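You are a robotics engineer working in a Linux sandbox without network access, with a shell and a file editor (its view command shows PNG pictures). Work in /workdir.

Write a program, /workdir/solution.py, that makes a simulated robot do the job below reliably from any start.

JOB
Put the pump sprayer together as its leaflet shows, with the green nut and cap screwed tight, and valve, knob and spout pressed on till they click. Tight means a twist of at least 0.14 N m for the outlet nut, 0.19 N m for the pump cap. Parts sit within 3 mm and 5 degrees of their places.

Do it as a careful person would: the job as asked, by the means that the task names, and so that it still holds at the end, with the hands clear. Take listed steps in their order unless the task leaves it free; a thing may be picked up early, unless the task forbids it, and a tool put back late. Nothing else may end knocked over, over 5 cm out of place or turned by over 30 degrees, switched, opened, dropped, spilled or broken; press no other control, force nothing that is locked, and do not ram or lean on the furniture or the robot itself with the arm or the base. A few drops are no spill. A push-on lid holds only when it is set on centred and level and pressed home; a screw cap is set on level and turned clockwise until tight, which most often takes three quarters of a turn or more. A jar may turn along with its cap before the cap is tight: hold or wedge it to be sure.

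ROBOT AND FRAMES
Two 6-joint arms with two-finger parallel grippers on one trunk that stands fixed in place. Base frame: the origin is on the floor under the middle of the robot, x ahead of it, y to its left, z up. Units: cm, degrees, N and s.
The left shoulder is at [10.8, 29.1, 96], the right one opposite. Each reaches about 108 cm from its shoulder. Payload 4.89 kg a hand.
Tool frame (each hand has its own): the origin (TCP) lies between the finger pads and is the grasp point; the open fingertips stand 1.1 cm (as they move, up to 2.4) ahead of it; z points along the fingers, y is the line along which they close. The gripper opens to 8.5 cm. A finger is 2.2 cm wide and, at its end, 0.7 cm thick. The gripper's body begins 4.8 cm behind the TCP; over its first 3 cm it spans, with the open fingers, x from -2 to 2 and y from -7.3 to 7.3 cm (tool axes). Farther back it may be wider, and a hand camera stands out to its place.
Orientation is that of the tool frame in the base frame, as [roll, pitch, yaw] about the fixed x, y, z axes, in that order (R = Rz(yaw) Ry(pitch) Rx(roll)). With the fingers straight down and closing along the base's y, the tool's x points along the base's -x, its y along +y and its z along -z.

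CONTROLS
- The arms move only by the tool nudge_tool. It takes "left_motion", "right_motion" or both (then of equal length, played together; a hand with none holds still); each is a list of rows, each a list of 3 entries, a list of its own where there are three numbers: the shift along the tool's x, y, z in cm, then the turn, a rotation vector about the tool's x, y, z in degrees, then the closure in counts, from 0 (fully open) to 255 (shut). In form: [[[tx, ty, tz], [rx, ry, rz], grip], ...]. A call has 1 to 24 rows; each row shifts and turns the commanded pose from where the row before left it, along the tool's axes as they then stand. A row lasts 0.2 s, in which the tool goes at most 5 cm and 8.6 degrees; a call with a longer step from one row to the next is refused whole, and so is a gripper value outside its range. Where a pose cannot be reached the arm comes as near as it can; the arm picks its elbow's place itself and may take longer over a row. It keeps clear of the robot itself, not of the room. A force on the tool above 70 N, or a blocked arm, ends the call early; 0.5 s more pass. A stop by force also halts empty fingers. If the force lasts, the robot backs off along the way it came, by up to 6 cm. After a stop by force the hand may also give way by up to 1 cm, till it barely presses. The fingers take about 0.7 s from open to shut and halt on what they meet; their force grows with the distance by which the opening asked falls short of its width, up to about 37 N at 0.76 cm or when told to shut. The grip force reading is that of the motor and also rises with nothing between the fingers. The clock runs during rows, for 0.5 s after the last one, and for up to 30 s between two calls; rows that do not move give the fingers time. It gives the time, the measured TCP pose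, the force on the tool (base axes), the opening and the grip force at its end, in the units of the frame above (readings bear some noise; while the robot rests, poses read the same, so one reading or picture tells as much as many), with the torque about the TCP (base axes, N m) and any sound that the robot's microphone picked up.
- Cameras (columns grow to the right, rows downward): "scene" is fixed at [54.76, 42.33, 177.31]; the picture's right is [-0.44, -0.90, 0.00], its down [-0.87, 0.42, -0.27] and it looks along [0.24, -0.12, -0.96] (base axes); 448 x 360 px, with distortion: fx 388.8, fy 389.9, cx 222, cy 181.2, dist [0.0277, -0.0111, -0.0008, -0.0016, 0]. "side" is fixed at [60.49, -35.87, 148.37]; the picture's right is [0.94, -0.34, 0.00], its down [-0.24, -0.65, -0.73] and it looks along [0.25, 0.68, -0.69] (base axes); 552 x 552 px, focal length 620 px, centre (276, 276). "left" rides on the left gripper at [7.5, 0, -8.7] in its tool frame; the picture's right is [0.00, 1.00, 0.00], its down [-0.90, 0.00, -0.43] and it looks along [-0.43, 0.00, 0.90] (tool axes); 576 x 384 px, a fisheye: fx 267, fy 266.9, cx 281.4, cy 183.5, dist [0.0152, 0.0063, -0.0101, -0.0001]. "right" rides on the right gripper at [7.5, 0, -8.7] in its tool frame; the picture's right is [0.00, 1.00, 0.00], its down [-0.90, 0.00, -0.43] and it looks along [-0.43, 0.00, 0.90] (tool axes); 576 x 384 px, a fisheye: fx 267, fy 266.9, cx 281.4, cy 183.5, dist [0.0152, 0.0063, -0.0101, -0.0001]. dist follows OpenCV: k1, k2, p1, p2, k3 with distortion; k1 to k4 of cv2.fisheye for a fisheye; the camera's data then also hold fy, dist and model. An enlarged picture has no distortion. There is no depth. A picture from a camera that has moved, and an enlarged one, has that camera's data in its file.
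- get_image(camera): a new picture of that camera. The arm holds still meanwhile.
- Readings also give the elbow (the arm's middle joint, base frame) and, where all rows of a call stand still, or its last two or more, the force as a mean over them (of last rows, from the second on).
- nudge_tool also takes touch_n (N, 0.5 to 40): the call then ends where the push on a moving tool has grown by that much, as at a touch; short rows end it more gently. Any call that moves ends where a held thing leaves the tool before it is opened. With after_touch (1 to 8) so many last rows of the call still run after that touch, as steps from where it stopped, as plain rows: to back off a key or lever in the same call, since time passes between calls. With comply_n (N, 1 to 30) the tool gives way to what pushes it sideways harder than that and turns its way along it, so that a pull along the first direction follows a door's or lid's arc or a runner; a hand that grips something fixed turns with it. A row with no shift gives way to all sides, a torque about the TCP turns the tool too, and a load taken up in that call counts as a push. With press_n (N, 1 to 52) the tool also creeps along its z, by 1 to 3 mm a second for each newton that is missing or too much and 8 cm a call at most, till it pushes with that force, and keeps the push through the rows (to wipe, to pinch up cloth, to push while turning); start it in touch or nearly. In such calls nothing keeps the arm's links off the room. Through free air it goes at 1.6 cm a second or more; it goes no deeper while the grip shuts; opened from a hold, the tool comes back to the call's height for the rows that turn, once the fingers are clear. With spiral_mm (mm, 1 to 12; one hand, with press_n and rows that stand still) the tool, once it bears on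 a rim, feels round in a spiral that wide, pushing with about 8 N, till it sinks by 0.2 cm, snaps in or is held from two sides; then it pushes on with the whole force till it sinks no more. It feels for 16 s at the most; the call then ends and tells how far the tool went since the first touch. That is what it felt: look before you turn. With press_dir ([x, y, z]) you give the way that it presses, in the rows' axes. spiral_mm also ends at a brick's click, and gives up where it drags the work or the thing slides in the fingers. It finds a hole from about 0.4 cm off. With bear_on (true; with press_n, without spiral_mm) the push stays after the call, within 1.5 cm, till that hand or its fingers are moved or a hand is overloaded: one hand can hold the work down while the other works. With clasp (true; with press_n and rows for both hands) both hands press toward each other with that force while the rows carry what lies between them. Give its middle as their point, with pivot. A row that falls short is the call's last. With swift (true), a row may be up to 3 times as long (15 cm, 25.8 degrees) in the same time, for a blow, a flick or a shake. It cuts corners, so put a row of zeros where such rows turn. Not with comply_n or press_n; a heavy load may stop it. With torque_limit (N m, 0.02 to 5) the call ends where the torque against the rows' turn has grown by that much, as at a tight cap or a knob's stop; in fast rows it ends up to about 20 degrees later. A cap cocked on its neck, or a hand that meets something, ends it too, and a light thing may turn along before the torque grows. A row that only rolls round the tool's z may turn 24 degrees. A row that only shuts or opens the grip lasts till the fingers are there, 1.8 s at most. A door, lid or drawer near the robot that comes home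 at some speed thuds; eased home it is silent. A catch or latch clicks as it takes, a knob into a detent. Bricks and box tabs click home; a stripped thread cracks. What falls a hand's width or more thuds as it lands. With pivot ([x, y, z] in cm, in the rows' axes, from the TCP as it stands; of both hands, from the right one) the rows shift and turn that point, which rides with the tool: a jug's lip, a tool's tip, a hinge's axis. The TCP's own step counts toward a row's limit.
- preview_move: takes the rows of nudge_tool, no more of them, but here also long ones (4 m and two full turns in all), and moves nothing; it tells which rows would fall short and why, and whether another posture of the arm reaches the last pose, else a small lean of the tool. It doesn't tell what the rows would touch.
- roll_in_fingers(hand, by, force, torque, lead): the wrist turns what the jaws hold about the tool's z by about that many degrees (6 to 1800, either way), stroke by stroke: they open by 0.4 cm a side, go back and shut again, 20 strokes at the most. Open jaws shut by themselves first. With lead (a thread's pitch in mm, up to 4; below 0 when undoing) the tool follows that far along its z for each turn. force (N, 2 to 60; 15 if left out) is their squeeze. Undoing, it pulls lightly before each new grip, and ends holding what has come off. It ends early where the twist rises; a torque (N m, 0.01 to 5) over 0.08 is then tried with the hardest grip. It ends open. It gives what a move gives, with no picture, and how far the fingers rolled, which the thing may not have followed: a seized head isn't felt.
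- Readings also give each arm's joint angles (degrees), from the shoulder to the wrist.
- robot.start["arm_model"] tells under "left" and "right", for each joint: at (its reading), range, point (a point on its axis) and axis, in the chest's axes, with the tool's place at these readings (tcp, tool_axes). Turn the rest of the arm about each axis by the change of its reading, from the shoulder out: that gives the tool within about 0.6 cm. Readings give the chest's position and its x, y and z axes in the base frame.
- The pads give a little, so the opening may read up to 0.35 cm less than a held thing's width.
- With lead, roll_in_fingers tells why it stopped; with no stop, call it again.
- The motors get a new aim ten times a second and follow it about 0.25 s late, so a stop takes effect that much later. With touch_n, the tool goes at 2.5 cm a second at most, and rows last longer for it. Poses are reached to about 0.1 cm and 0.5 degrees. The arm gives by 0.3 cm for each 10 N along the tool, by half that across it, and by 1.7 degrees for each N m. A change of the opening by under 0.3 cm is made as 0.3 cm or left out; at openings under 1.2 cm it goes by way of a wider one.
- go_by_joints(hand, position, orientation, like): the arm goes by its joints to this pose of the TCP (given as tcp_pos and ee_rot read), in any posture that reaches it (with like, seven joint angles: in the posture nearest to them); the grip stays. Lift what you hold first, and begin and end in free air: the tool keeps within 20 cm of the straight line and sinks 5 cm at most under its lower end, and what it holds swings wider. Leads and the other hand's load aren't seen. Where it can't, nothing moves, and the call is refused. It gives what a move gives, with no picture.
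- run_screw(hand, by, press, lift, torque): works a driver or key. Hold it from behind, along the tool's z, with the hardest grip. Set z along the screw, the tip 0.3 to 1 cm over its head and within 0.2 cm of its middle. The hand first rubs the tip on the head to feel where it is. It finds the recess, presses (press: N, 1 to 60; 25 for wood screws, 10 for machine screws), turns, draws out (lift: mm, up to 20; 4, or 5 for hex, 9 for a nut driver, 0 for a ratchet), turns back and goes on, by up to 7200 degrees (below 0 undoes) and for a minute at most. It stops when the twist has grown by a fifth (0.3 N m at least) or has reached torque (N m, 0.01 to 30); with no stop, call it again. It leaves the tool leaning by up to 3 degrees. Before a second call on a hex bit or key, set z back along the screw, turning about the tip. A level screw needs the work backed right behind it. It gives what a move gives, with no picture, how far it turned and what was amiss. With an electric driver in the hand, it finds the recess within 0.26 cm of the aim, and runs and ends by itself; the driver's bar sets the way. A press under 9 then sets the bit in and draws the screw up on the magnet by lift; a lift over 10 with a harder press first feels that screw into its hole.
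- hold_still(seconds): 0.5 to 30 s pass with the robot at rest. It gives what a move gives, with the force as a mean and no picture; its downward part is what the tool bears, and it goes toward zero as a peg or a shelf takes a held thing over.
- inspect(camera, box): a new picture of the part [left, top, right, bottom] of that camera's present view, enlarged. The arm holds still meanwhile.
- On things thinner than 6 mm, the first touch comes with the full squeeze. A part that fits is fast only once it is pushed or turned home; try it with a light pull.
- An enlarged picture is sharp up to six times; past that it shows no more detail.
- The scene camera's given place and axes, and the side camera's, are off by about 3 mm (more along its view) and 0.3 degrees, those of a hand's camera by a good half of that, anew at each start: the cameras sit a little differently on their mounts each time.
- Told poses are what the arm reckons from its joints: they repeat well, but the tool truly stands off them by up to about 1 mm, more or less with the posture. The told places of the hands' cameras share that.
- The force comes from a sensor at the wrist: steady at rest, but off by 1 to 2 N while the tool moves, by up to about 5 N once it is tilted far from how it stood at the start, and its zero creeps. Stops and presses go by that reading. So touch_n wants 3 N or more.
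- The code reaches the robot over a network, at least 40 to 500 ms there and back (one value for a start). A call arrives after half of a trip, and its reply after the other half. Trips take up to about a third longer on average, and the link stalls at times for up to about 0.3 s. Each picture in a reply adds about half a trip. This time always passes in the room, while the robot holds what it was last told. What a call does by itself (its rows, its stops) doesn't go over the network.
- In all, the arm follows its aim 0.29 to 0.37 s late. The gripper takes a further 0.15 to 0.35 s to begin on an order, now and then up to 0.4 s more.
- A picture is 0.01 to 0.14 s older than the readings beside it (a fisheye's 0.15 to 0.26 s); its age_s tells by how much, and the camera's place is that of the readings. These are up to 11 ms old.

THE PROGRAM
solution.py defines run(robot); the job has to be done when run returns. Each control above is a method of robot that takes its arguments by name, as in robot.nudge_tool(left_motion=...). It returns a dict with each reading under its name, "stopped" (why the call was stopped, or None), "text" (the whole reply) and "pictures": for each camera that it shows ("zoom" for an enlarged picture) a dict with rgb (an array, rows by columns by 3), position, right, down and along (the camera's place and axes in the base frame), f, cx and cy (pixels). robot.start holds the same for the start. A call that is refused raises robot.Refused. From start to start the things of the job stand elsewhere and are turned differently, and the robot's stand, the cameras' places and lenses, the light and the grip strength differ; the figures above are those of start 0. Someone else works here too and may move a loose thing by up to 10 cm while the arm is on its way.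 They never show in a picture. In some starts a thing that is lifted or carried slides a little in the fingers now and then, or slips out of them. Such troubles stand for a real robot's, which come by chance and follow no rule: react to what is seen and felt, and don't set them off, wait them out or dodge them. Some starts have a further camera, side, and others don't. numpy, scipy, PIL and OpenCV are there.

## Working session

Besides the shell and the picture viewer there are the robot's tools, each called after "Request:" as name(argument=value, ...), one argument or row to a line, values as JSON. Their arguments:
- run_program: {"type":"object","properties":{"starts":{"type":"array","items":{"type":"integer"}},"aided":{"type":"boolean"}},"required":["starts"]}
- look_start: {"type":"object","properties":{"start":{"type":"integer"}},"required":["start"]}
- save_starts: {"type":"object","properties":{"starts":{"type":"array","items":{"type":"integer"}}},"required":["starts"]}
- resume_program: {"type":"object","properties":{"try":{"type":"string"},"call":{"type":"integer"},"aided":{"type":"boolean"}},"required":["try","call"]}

Start 0 reads:
t: 0.0
left_tcp_pos: [42.83, 41.29, 109.54]
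left_ee_rot: [180.0, 0.0, 179.9]
left_force: [0.0, 0.0, 0.0]
left_torque: [0.0, 0.0, 0.0]
left_finger_gap: 8.51
left_grip_force: 0.1
left_joint angles: [-20.2, -20.4, 0.0, 113.5, 93.0, 90.0, -20.3]
left_elbow: [-7.7, 36.21, 135.83]
right_tcp_pos: [56.0, -0.39, 107.44]
right_ee_rot: [179.9, 0.0, 179.9]
right_force: [0.0, 0.0, 0.0]
right_torque: [0.0, 0.0, 0.0]
right_finger_gap: 8.51
right_grip_force: 0.0
right_joint angles: [27.9, 20.2, 0.0, 76.0, 96.2, 89.9, 27.9]
right_elbow: [18.59, -34.48, 135.88]
chest position: [0.01, 0.0, 95.98]
chest axes: [[1.0, -0.0004, 0.0], [0.0004, 1.0, 0.0], [0.0, 0.0, 1.0]]
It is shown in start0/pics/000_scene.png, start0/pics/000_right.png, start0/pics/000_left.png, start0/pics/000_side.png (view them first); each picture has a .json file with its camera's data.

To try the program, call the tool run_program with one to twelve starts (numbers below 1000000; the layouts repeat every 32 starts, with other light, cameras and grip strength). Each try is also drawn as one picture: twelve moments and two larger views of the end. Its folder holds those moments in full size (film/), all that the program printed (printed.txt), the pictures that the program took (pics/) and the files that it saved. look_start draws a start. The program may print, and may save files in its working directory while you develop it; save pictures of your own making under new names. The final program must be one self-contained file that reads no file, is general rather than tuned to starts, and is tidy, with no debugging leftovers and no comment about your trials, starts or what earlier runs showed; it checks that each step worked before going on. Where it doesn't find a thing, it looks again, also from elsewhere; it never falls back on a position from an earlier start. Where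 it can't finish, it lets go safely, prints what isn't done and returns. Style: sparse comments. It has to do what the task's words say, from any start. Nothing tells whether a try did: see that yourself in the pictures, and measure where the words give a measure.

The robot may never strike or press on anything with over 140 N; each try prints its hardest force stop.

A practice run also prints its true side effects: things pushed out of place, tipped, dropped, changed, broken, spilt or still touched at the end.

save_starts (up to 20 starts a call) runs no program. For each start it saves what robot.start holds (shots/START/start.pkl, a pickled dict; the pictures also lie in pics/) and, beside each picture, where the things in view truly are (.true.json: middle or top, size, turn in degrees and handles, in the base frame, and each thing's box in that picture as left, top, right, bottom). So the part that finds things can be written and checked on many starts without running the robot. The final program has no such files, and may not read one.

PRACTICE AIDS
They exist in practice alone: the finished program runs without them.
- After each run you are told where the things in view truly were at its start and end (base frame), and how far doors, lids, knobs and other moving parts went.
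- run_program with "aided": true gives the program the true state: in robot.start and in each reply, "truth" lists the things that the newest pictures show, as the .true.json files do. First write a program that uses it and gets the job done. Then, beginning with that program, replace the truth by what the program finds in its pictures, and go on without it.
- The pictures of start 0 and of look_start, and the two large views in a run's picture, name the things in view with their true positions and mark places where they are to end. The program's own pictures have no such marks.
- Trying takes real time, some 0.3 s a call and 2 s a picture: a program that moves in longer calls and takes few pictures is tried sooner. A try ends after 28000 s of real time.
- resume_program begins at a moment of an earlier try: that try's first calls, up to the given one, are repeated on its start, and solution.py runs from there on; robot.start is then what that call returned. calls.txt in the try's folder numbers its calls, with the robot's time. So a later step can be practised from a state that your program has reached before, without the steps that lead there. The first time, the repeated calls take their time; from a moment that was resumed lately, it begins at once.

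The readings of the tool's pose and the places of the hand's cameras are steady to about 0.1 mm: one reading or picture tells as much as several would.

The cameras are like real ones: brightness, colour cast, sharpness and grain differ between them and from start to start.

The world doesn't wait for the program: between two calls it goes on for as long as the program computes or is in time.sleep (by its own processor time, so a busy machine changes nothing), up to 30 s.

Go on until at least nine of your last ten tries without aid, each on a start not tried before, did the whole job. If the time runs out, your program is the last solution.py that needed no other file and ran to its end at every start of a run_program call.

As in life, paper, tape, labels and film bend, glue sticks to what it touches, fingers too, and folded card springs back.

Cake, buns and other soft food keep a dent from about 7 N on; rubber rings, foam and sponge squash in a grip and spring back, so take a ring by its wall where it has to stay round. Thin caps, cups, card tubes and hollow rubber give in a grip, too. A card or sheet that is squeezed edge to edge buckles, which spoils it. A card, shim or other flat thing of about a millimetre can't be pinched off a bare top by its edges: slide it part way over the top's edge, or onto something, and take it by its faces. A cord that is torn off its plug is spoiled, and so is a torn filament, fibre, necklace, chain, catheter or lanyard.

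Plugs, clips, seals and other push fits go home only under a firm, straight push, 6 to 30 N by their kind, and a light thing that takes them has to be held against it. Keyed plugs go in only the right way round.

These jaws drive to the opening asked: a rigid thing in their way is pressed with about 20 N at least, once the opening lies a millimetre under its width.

```bash
cd /workdir; ls -laR . | head -50; cat start0/pics/*.json; nproc; free -g; python3 -c "import cv2, scipy, numpy; print(cv2.__version__, scipy.__version__, numpy.__version__)"; python3 --version; pip list 2>/dev/null
```

```text
.:
total 16
drwxr-xr-x  4 agent agent 4096 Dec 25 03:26 .
drwxr-xr-x 22 root  root  4096 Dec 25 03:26 ..
drwxr-xr-x  2 agent agent 4096 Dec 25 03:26 pics
drwxr-xr-x  3 agent agent 4096 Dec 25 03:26 start0

./pics:
total 8
drwxr-xr-x 2 agent agent 4096 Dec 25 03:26 .
drwxr-xr-x 4 agent agent 4096 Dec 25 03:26 ..

./start0:
total 12
drwxr-xr-x 3 agent agent 4096 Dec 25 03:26 .
drwxr-xr-x 4 agent agent 4096 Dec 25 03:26 ..
drwxr-xr-x 2 agent agent 4096 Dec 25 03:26 pics

./start0/pics:
total 1244
drwxr-xr-x 2 agent agent   4096 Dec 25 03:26 .
drwxr-xr-x 3 agent agent   4096 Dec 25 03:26 ..
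-rw-r--r-- 1 agent agent    267 Jan  1  1970 000_left.json
-rw-r--r-- 1 agent agent 324418 Jan  1  1970 000_left.png
-rw-r--r-- 1 agent agent    268 Jan  1  1970 000_right.json
-rw-r--r-- 1 agent agent 279703 Jan  1  1970 000_right.png
-rw-r--r-- 1 agent agent    277 Jan  1  1970 000_scene.json
-rw-r--r-- 1 agent agent 226559 Jan  1  1970 000_scene.png
-rw-r--r-- 1 agent agent    194 Jan  1  1970 000_side.json
-rw-r--r-- 1 agent agent 405994 Jan  1  1970 000_side.png
{"position": [35.35, 41.26, 118.3], "right": [-0.0, 1.0, 0.0008], "down": [0.9028, -0.0003, 0.4301], "along": [0.4301, 0.0006, -0.9028], "f": 267.0, "cx": 281.4, "cy": 183.5, "fy": 266.9, "dist": [0.0152, 0.0063, -0.0101, -0.0001], "model": "fisheye", "age_s": 0.181}{"position": [48.52, -0.35, 116.19], "right": [0.0002, 1.0, 0.002], "down": [0.9026, -0.001, 0.4303], "along": [0.4303, 0.0018, -0.9026], "f": 267.0, "cx": 281.4, "cy": 183.5, "fy": 266.9, "dist": [0.0152, 0.0063, -0.0101, -0.0001], "model": "fisheye", "age_s": 0.194}{"position": [54.76, 42.33, 177.31], "right": [-0.4398, -0.8981, 0.0], "down": [-0.8656, 0.4239, -0.2664], "along": [0.2393, -0.1172, -0.9639], "f": 388.8, "cx": 222.0, "cy": 181.2, "fy": 389.9, "dist": [0.0277, -0.0111, -0.0008, -0.0016, 0], "model": "radial", "age_s": 0.062}{"position": [60.49, -35.87, 148.37], "right": [0.9389, -0.3441, 0.0], "down": [-0.2365, -0.6453, -0.7264], "along": [0.25, 0.682, -0.6873], "f": 620.4, "cx": 276.0, "cy": 276.0, "age_s": 0.093}2
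               total        used        free      shared  buff/cache   available
Mem:               3           0           3           0           0           3
Swap:              0           0           0
4.12.0 1.16.1 2.3.5
Python 3.13.15
```

View /workdir/start0/pics/000_scene.png

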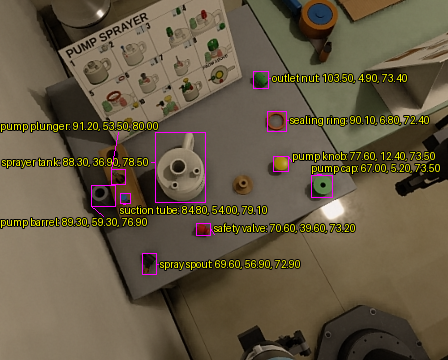

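View /workdir/start0/pics/000_right.png

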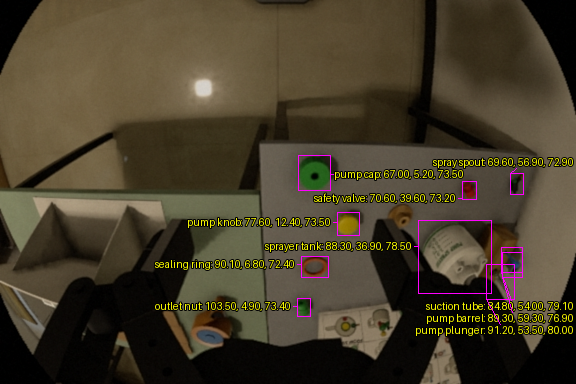

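View /workdir/start0/pics/000_left.png

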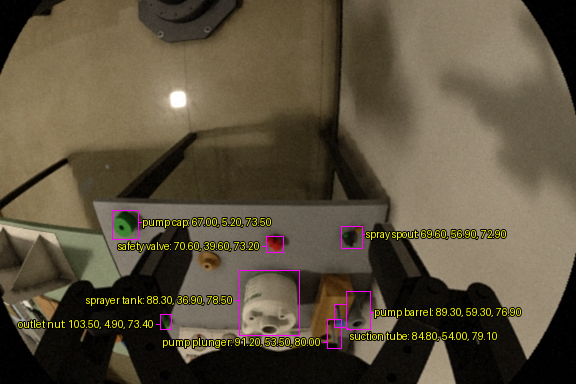

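View /workdir/start0/pics/000_side.png

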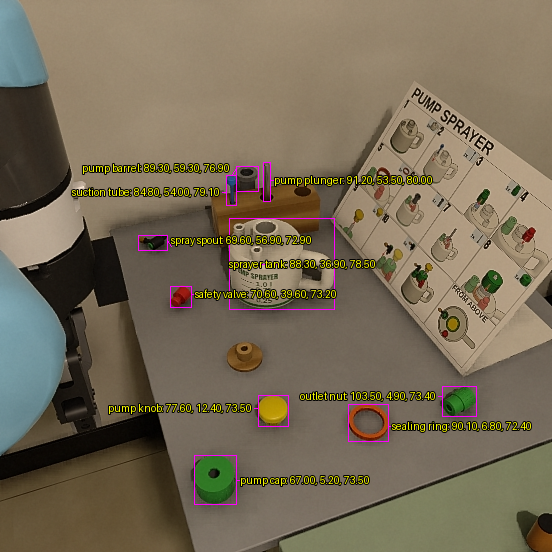

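```bash
cd /workdir; cat > solution.py <<'EOF'
import numpy as np, pickle
def run(robot):
    s=robot.start
    print({k:(v if k!='pictures' else list(v)) for k,v in s.items()})
    print([m for m in dir(robot) if not m.startswith('_')])
    r=robot.inspect(camera='scene', box=[50,0,240,140])
    print(r['text'])
    print({k:v for k,v in r['pictures']['zoom'].items() if k!='rgb'}, r['pictures']['zoom']['rgb'].shape)
    for b in ([55,10,150,90],[130,0,225,80],[75,60,170,140],[145,35,240,115],[80,125,210,225]):
        robot.inspect(camera='scene', box=b)
    for b in ([330,80,552,380],[350,90,470,210],[430,150,552,280],[330,180,450,310],[410,250,540,380],[200,150,350,320]):
        robot.inspect(camera='side', box=b)
EOF
```

```text
(no output)
```

Request:
run_program(
  starts=[0],
  aided=true,
)

```text
start 0: the program ran to its end; ended at 2 s after 12 calls; force stops 0; side effects: none; picture: runs/001_start0/film.png
truly, at the start (base frame, cm): sprayer tank middle [88.3, 36.9, 78.5], turned -37.0 degrees; suction tube middle [84.8, 54.0, 79.1], turned -95.0 degrees; sealing ring middle [90.1, 6.8, 72.4], turned -141.0 degrees; pump barrel middle [89.3, 59.3, 76.9], turned 7.0 degrees; pump plunger middle [91.2, 53.5, 80.0], turned -95.0 degrees; outlet nut middle [103.5, 4.9, 73.4], turned -76.0 degrees; safety valve middle [70.6, 39.6, 73.2], turned -138.0 degrees; pump cap middle [67.0, 5.2, 73.5], turned 177.0 degrees; pump knob middle [77.6, 12.4, 73.5], turned -14.0 degrees; spray spout middle [69.6, 56.9, 72.9], turned -61.0 degrees
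truly, at the end (base frame, cm): sprayer tank middle [88.3, 36.9, 78.5], turned -37.0 degrees; suction tube middle [84.8, 54.0, 79.1], turned -95.0 degrees; sealing ring middle [90.1, 6.8, 72.4], turned -141.0 degrees; pump barrel middle [89.3, 59.3, 76.9], turned 7.0 degrees; pump plunger middle [91.2, 53.5, 80.0], turned -95.0 degrees; outlet nut middle [103.5, 4.9, 73.4], turned -76.0 degrees; safety valve middle [70.6, 39.6, 73.2], turned -138.0 degrees; pump cap middle [67.0, 5.2, 73.5], turned 177.0 degrees; pump knob middle [77.6, 12.4, 73.5], turned -14.0 degrees; spray spout middle [69.6, 56.9, 72.9], turned -61.0 degrees
 'size': [2.3, 2.3, 13.7], 'yaw': -95.0, 'tilt': 0, 'foot_top_z': [73.2, 86.9]}, {'name': 'outlet nut', 'centre': [103.5, 4.9, 73.4], 'size': [2.9, 2.8, 4.0], 'yaw': -76.0, 'tilt': 90, 'foot_top_z': [72.0, 74.8]}, {'name': 'safety valve', 'centre': [70.6, 39.6, 73.2], 'size': [2.5, 2.5, 3.2], 'yaw': -138.0, 'tilt': 90, 'foot_top_z': [72.0, 74.5]}, {'name': 'pump cap', 'centre': [67.0, 5.2, 73.5], 'size': [5.2, 5.2, 3.1], 'yaw': 177.0, 'tilt': 0, 'foot_top_z': [72.0, 75.1]}, {'name': 'pump knob', 'centre': [77.6, 12.4, 73.5], 'size': [4.2, 4.2, 3.0], 'yaw': -14.0, 'tilt': 0, 'foot_top_z': [72.0, 75.0]}, {'name': 'spray spout', 'centre': [69.6, 56.9, 72.9], 'size': [4.8, 2.1, 4.0], 'yaw': -61.0, 'tilt': 90, 'foot_top_z': [71.5, 74.2]}], 'pictures': ['scene', 'right', 'left', 'side'], 'arm_model': {'left': {'at': [-20.24, -20.43, 0.0, 113.47, 93.04, 89.99, -20.28], 'range': [[-170.0, 170.0], [-95.0, 112.0], [0.0, 0.0], [2.0, 164.0], [-66.0, 273.0], [-170.0, 170.0], [-175.0, 175.0]], 'point': [[6.0, 42.0, 0.0], [10.77, 29.05, 0.0], [10.77, 29.05, 0.0], [-7.68, 36.21, 39.83], [29.05, 49.75, 37.75], [33.44, 37.84, 37.75], [42.83, 41.29, 27.75]], 'axis':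 [[0.0, 0.0, -1.0], [-0.3459, 0.9383, 0.0], [0.0, 0.0, 0.0], [-0.3459, 0.9383, 0.0], [0.3459, -0.9383, 0.0], [0.9383, 0.3459, 0.0], [0.0, 0.0001, 1.0]], 'slides': [False, False, False, False, False, False, False], 'tcp': [42.83, 41.29, 13.55], 'tool_axes': [[-1.0, 0.0007, 0.0], [0.0007, 1.0, -0.0001], [0.0, -0.0001, -1.0]]}, 'right': {'at': [27.88, 20.21, 0.0, 76.01, 96.25, 89.94, 27.91], 'range': [[-170.0, 170.0], [-95.0, 112.0], [0.0, 0.0], [2.0, 164.0], [-66.0, 273.0], [-170.0, 170.0], [-175.0, 175.0]], 'point': [[6.0, -42.0, 0.0], [-0.45, -29.8, 0.0], [-0.45, -29.8, 0.0], [18.65, -34.52, 39.88], [53.1, -16.3, 35.64], [47.16, -5.07, 35.64], [56.0, -0.38, 25.64]], 'axis': [[0.0, 0.0, 1.0], [-0.4676, 0.884, 0.0], [0.0, 0.0, 0.0], [-0.4676, 0.884, 0.0], [0.4676, -0.884, 0.0], [-0.884, -0.4676, -0.0005], [-0.0001, 0.0011, -1.0]], 'slides': [False, False, False, False, False, False, False], 'tcp': [56.0, -0.37, 11.44], 'tool_axes': [[-1.0, 0.0006, 0.0001], [0.0006, 1.0, 0.0011], [-0.0001, 0.0011, -1.0]]}}}
['Refused', 'start']
2.37 times; it has an f, cx and cy of its own
{'position': array([ 54.76,  42.33, 177.31]), 'right': array([-0.4398, -0.8981,  0.    ]), 'down': array([-0.8656,  0.4239, -0.2664]), 'along': array([ 0.2393, -0.1172, -0.9639]), 'f': 922.8, 'cx': 405.1, 'cy': 430.1, 'age_s': 0.084} (358, 448, 3)
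```

Request:
save_starts(
  starts=[0,1,2,3,4,5,6,7,8,9,10,11,12,13,14,15],
)

```text
shots/0: start.pkl, pics/000_scene.true.json, pics/000_right.true.json, pics/000_left.true.json, pics/000_side.true.json
shots/1: start.pkl, pics/000_scene.true.json, pics/000_right.true.json, pics/000_left.true.json, pics/000_side.true.json
shots/2: start.pkl, pics/000_scene.true.json, pics/000_right.true.json, pics/000_left.true.json, pics/000_side.true.json
shots/3: start.pkl, pics/000_scene.true.json, pics/000_right.true.json, pics/000_left.true.json, pics/000_side.true.json
shots/4: start.pkl, pics/000_scene.true.json, pics/000_right.true.json, pics/000_left.true.json, pics/000_side.true.json
shots/5: start.pkl, pics/000_scene.true.json, pics/000_right.true.json, pics/000_left.true.json, pics/000_side.true.json
shots/6: start.pkl, pics/000_scene.true.json, pics/000_right.true.json, pics/000_left.true.json, pics/000_side.true.json
shots/7: start.pkl, pics/000_scene.true.json, pics/000_right.true.json, pics/000_left.true.json, pics/000_side.true.json
shots/8: start.pkl, pics/000_scene.true.json, pics/000_right.true.json, pics/000_left.true.json, pics/000_side.true.json
shots/9: start.pkl, pics/000_scene.true.json, pics/000_right.true.json, pics/000_left.true.json, pics/000_side.true.json
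shots/10: start.pkl, pics/000_scene.true.json, pics/000_right.true.json, pics/000_left.true.json, pics/000_side.true.json
shots/11: start.pkl, pics/000_scene.true.json, pics/000_right.true.json, pics/000_left.true.json, pics/000_side.true.json
shots/12: start.pkl, pics/000_scene.true.json, pics/000_right.true.json, pics/000_left.true.json, pics/000_side.true.json
shots/13: start.pkl, pics/000_scene.true.json, pics/000_right.true.json, pics/000_left.true.json, pics/000_side.true.json
shots/14: start.pkl, pics/000_scene.true.json, pics/000_right.true.json, pics/000_left.true.json, pics/000_side.true.json
shots/15: start.pkl, pics/000_scene.true.json, pics/000_right.true.json, pics/000_left.true.json, pics/000_side.true.json
```

```bash
cd /workdir; ls -R runs/001_start0; cat runs/001_start0/calls.txt; head -c 5000 runs/001_start0/printed.txt; echo; cat shots/0/pics/000_side.true.json
```

```text
runs/001_start0:
calls.txt
film
film.png
pics
printed.txt
solution.py

runs/001_start0/film:
00_0s.png
01_0s.png
02_0s.png
03_0s.png
04_0s.png
05_0s.png
06_2s.png
07_2s.png
08_2s.png
09_2s.png
10_2s.png
11_2s.png

runs/001_start0/pics:
000_left.json
000_left.png
000_right.json
000_right.png
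000_scene.json
000_scene.png
000_side.json
000_side.png
001_zoom.json
001_zoom.png
002_zoom.json
002_zoom.png
003_zoom.json
003_zoom.png
004_zoom.json
004_zoom.png
005_zoom.json
005_zoom.png
006_zoom.json
006_zoom.png
007_zoom.json
007_zoom.png
008_zoom.json
008_zoom.png
009_zoom.json
009_zoom.png
010_zoom.json
010_zoom.png
011_zoom.json
011_zoom.png
012_zoom.json
012_zoom.png
1 0.2 s inspect
2 0.3 s inspect
3 0.4 s inspect
4 0.5 s inspect
5 0.7 s inspect
6 0.8 s inspect
7 0.9 s inspect
8 1.0 s inspect
9 1.2 s inspect
10 1.3 s inspect
11 1.4 s inspect
12 1.5 s inspect
{'stopped': None, 'text': 't: 0.0\nleft_tcp_pos: [42.83, 41.29, 109.54]\nleft_ee_rot: [180.0, 0.0, 179.9]\nleft_force: [0.0, 0.0, 0.0]\nleft_torque: [0.0, 0.0, 0.0]\nleft_finger_gap: 8.51\nleft_grip_force: 0.1\nleft_joint angles: [-20.2, -20.4, 0.0, 113.5, 93.0, 90.0, -20.3]\nleft_elbow: [-7.7, 36.21, 135.83]\nright_tcp_pos: [56.0, -0.39, 107.44]\nright_ee_rot: [179.9, 0.0, 179.9]\nright_force: [0.0, 0.0, 0.0]\nright_torque: [0.0, 0.0, 0.0]\nright_finger_gap: 8.51\nright_grip_force: 0.0\nright_joint angles: [27.9, 20.2, 0.0, 76.0, 96.2, 89.9, 27.9]\nright_elbow: [18.59, -34.48, 135.88]\nchest position: [0.01, 0.0, 95.98]\nchest axes: [[1.0, -0.0004, 0.0], [0.0004, 1.0, 0.0], [0.0, 0.0, 1.0]]', 't': 0.0, 'left_tcp_pos': [42.83, 41.29, 109.54], 'left_ee_rot': [180.0, 0.0, 179.9], 'left_force': [0.0, 0.0, 0.0], 'left_torque': [0.0, 0.0, 0.0], 'left_finger_gap': 8.51, 'left_grip_force': 0.1, 'left_joint angles': [-20.2, -20.4, 0.0, 113.5, 93.0, 90.0, -20.3], 'left_elbow': [-7.7, 36.21, 135.83], 'right_tcp_pos': [56.0, -0.39, 107.44], 'right_ee_rot': [179.9, 0.0, 179.9], 'right_force': [0.0, 0.0, 0.0], 'right_torque': [0.0, 0.0, 0.0], 'right_finger_gap': 8.51, 'right_grip_force': 0.0, 'right_joint angles': [27.9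, 20.2, 0.0, 76.0, 96.2, 89.9, 27.9], 'right_elbow': [18.59, -34.48, 135.88], 'chest position': [0.01, 0.0, 95.98], 'chest axes': [[1.0, -0.0004, 0.0], [0.0004, 1.0, 0.0], [0.0, 0.0, 1.0]], 'truth': [{'name': 'sprayer tank', 'centre': [88.3, 36.9, 78.5], 'size': [18.4, 12.4, 13.0], 'yaw': -37.0, 'tilt': 0, 'foot_top_z': [72.0, 85.0]}, {'name': 'suction tube', 'centre': [84.8, 54.0, 79.1], 'size': [1.7, 1.7, 11.8], 'yaw': -95.0, 'tilt': 0, 'foot_top_z': [73.2, 85.0]}, {'name': 'sealing ring', 'centre': [90.1, 6.8, 72.4], 'size': [5.6, 5.6, 0.8], 'yaw': -141.0, 'tilt': 0, 'foot_top_z': [72.0, 72.8]}, {'name': 'pump barrel', 'centre': [89.3, 59.3, 76.9], 'size': [4.1, 4.1, 9.9], 'yaw': 7.0, 'tilt': 0, 'foot_top_z': [72.0, 81.9]}, {'name': 'pump plunger', 'centre': [91.2, 53.5, 80.0], 'size': [2.3, 2.3, 13.7], 'yaw': -95.0, 'tilt': 0, 'foot_top_z': [73.2, 86.9]}, {'name': 'outlet nut', 'centre': [103.5, 4.9, 73.4], 'size': [2.9, 2.8, 4.0], 'yaw': -76.0, 'tilt': 90, 'foot_top_z': [72.0, 74.8]}, {'name': 'safety valve', 'centre': [70.6, 39.6, 73.2], 'size': [2.5, 2.5, 3.2], 'yaw': -138.0, 'tilt': 90, 'foot_top_z': [72.0, 74.5]}, {'name': 'pump cap', 'centre': [67.0, 5.2, 73.5], 'size': [5.2, 5.2, 3.1], 'yaw': 177.0, 'tilt': 0, 'foot_top_z': [72.0, 75.1]}, {'name': 'pump knob', 'centre': [77.6, 12.4, 73.5], 'size': [4.2, 4.2, 3.0], 'yaw': -14.0, 'tilt': 0, 'foot_top_z': [72.0, 75.0]}, {'name': 'spray spout', 'centre': [69.6, 56.9, 72.9], 'size': [4.8, 2.1, 4.0], 'yaw': -61.0, 'tilt': 90, 'foot_top_z': [71.5, 74.2]}], 'pictures': ['scene', 'right', 'left', 'side'], 'arm_model': {'left': {'at': [-20.24, -20.43, 0.0, 113.47, 93.04, 89.99, -20.28], 'range': [[-170.0, 170.0], [-95.0, 112.0], [0.0, 0.0], [2.0, 164.0], [-66.0, 273.0], [-170.0, 170.0], [-175.0, 175.0]], 'point': [[6.0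, 42.0, 0.0], [10.77, 29.05, 0.0], [10.77, 29.05, 0.0], [-7.68, 36.21, 39.83], [29.05, 49.75, 37.75], [33.44, 37.84, 37.75], [42.83, 41.29, 27.75]], 'axis': [[0.0, 0.0, -1.0], [-0.3459, 0.9383, 0.0], [0.0, 0.0, 0.0], [-0.3459, 0.9383, 0.0], [0.3459, -0.9383, 0.0], [0.9383, 0.3459, 0.0], [0.0, 0.0001, 1.0]], 'slides': [False, False, False, False, False, False, False], 'tcp': [42.83, 41.29, 13.55], 'tool_axes': [[-1.0, 0.0007, 0.0], [0.0007, 1.0, -0.0001], [0.0, -0.0001, -1.0]]}, 'right': {'at': [27.88, 20.21, 0.0, 76.01, 96.25, 89.94, 27.91], 'range': [[-170.0, 170.0], [-95.0, 112.0], [0.0, 0.0], [2.0, 164.0], [-66.0, 273.0], [-170.0, 170.0], [-175.0, 175.0]], 'point': [[6.0, -42.0, 0.0], [-0.45, -29.8, 0.0], [-0.45, -29.8, 0.0], [18.65, -34.52, 39.88], [53.1, -16.3, 35.64], [47.16, -5.07, 35.64], [56.0, -0.38, 25.64]], 'axis': [[0.0, 0.0, 1.0], [-0.4676, 0.884, 0.0], [0.0, 0.0, 0.0], [-0.4676, 0.884, 0.0], [0.4676, -0.884, 0.0], [-0.884, -0.4676, -0.0005], [-0.0001, 0.0011, -1.0]], 'slides': [False, False, False, False, False, False, False], 'tcp': [56.0, -0.37, 11.44], 'tool_axes': [[-1.0, 0.0006, 0.0001], [0.0006, 1.0, 0.0011], [-0.0001, 0.0011, -1.0]]}}}
['Refused', 'start']
2.37 times; it has an f, cx and cy of its own
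{'position': array([ 54.76,  42.33, 177.31]), 'right': array([-0.4398, -0.8981,  0.    ]), 'down': array([-0.8656,  0.4239, -0.2664]), 'along': array([ 0.2393, -0.1172, -0.9639]), 'f': 922.8, 'cx': 405.1, 'cy': 430.1, 'age_s': 0.084} (358, 448, 3)

{"time_s": 0.0, "things": [{"name": "sprayer tank", "centre": [88.3, 36.9, 78.5], "size": [18.4, 12.4, 13.0], "yaw": -37.0, "tilt": 0, "foot_top_z": [72.0, 85.0], "box": [229, 218, 334, 309]}, {"name": "suction tube", "centre": [84.8, 54.0, 79.1], "size": [1.7, 1.7, 11.8], "yaw": -95.0, "tilt": 0, "foot_top_z": [73.2, 85.0], "box": [226, 175, 236, 205]}, {"name": "sealing ring", "centre": [90.1, 6.8, 72.4], "size": [5.6, 5.6, 0.8], "yaw": -141.0, "tilt": 0, "foot_top_z": [72.0, 72.8], "box": [348, 404, 388, 441]}, {"name": "pump barrel", "centre": [89.3, 59.3, 76.9], "size": [4.1, 4.1, 9.9], "yaw": 7.0, "tilt": 0, "foot_top_z": [72.0, 81.9], "box": [236, 166, 258, 191]}, {"name": "pump plunger", "centre": [91.2, 53.5, 80.0], "size": [2.3, 2.3, 13.7], "yaw": -95.0, "tilt": 0, "foot_top_z": [73.2, 86.9], "box": [263, 162, 270, 201]}, {"name": "outlet nut", "centre": [103.5, 4.9, 73.4], "size": [2.9, 2.8, 4.0], "yaw": -76.0, "tilt": 90, "foot_top_z": [72.0, 74.8], "box": [442, 386, 476, 416]}, {"name": "safety valve", "centre": [70.6, 39.6, 73.2], "size": [2.5, 2.5, 3.2], "yaw": -138.0, "tilt": 90, "foot_top_z": [72.0, 74.5], "box": [170, 286, 191, 307]}, {"name": "pump cap", "centre": [67.0, 5.2, 73.5], "size": [5.2, 5.2, 3.1], "yaw": 177.0, "tilt": 0, "foot_top_z": [72.0, 75.1], "box": [194, 455, 236, 504]}, {"name": "pump knob", "centre": [77.6, 12.4, 73.5], "size": [4.2, 4.2, 3.0], "yaw": -14.0, "tilt": 0, "foot_top_z": [72.0, 75.0], "box": [258, 395, 288, 426]}, {"name": "spray spout", "centre": [69.6, 56.9, 72.9], "size": [4.8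, 2.1, 4.0], "yaw": -61.0, "tilt": 90, "foot_top_z": [71.5, 74.2], "box": [138, 235, 167, 250]}]}
```

View /workdir/runs/001_start0/film.png

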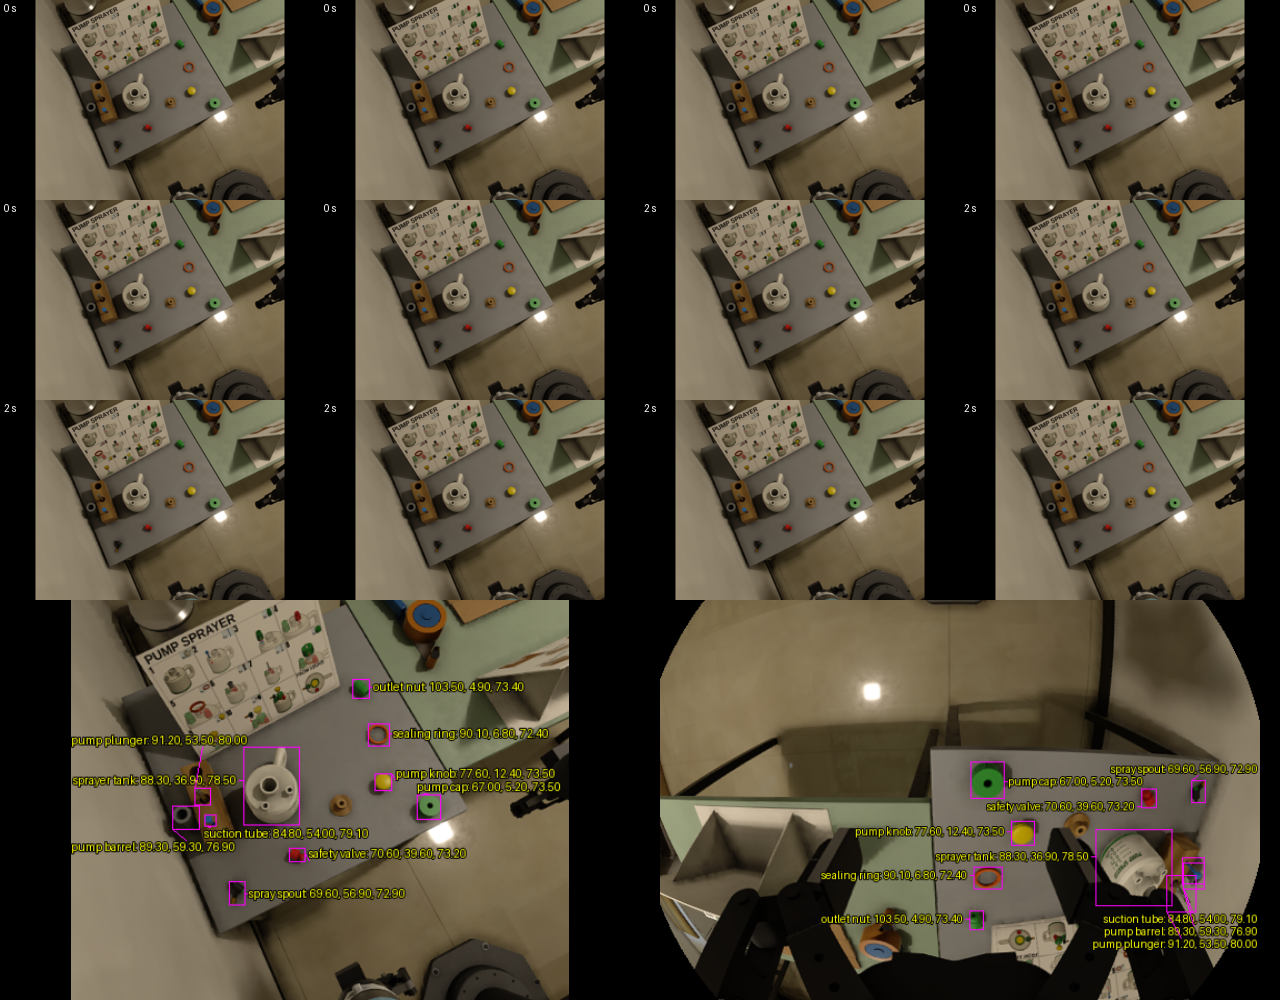

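```bash
cd /workdir; mkdir -p tmp; cat > mont.py <<'EOF'
import sys, cv2, numpy as np
def mont(files, out, cols=2, h=None, label=True):
    ims=[cv2.imread(f) if isinstance(f,str) else f for f in files]
    if h: ims=[cv2.resize(i,(int(i.shape[1]*h/i.shape[0]),h),interpolation=cv2.INTER_AREA if h<i.shape[0] else cv2.INTER_CUBIC) for i in ims]
    H=max(i.shape[0] for i in ims); W=max(i.shape[1] for i in ims)
    rows=(len(ims)+cols-1)//cols
    M=np.zeros((H*rows,W*cols,3),np.uint8)
    for k,i in enumerate(ims):
        i=i.copy()
        if label and isinstance(files[k],str):
            cv2.putText(i,'/'.join(files[k].split('/')[-3:])[-34:].replace('/pics',''),(3,12),0,0.4,(0,255,255),1)
        M[(k//cols)*H:(k//cols)*H+i.shape[0],(k%cols)*W:(k%cols)*W+i.shape[1]]=i
    cv2.imwrite(out,M)
if __name__=='__main__':
    mont(sys.argv[4:],sys.argv[1],int(sys.argv[2]),int(sys.argv[3]) or None)
EOF
python3 mont.py tmp/a.png 2 0 runs/001_start0/pics/00[2-5]_zoom.png; python3 mont.py tmp/b.png 3 0 runs/001_start0/pics/00[7-9]_zoom.png runs/001_start0/pics/01[0-2]_zoom.png
```

```text
(no output)
```

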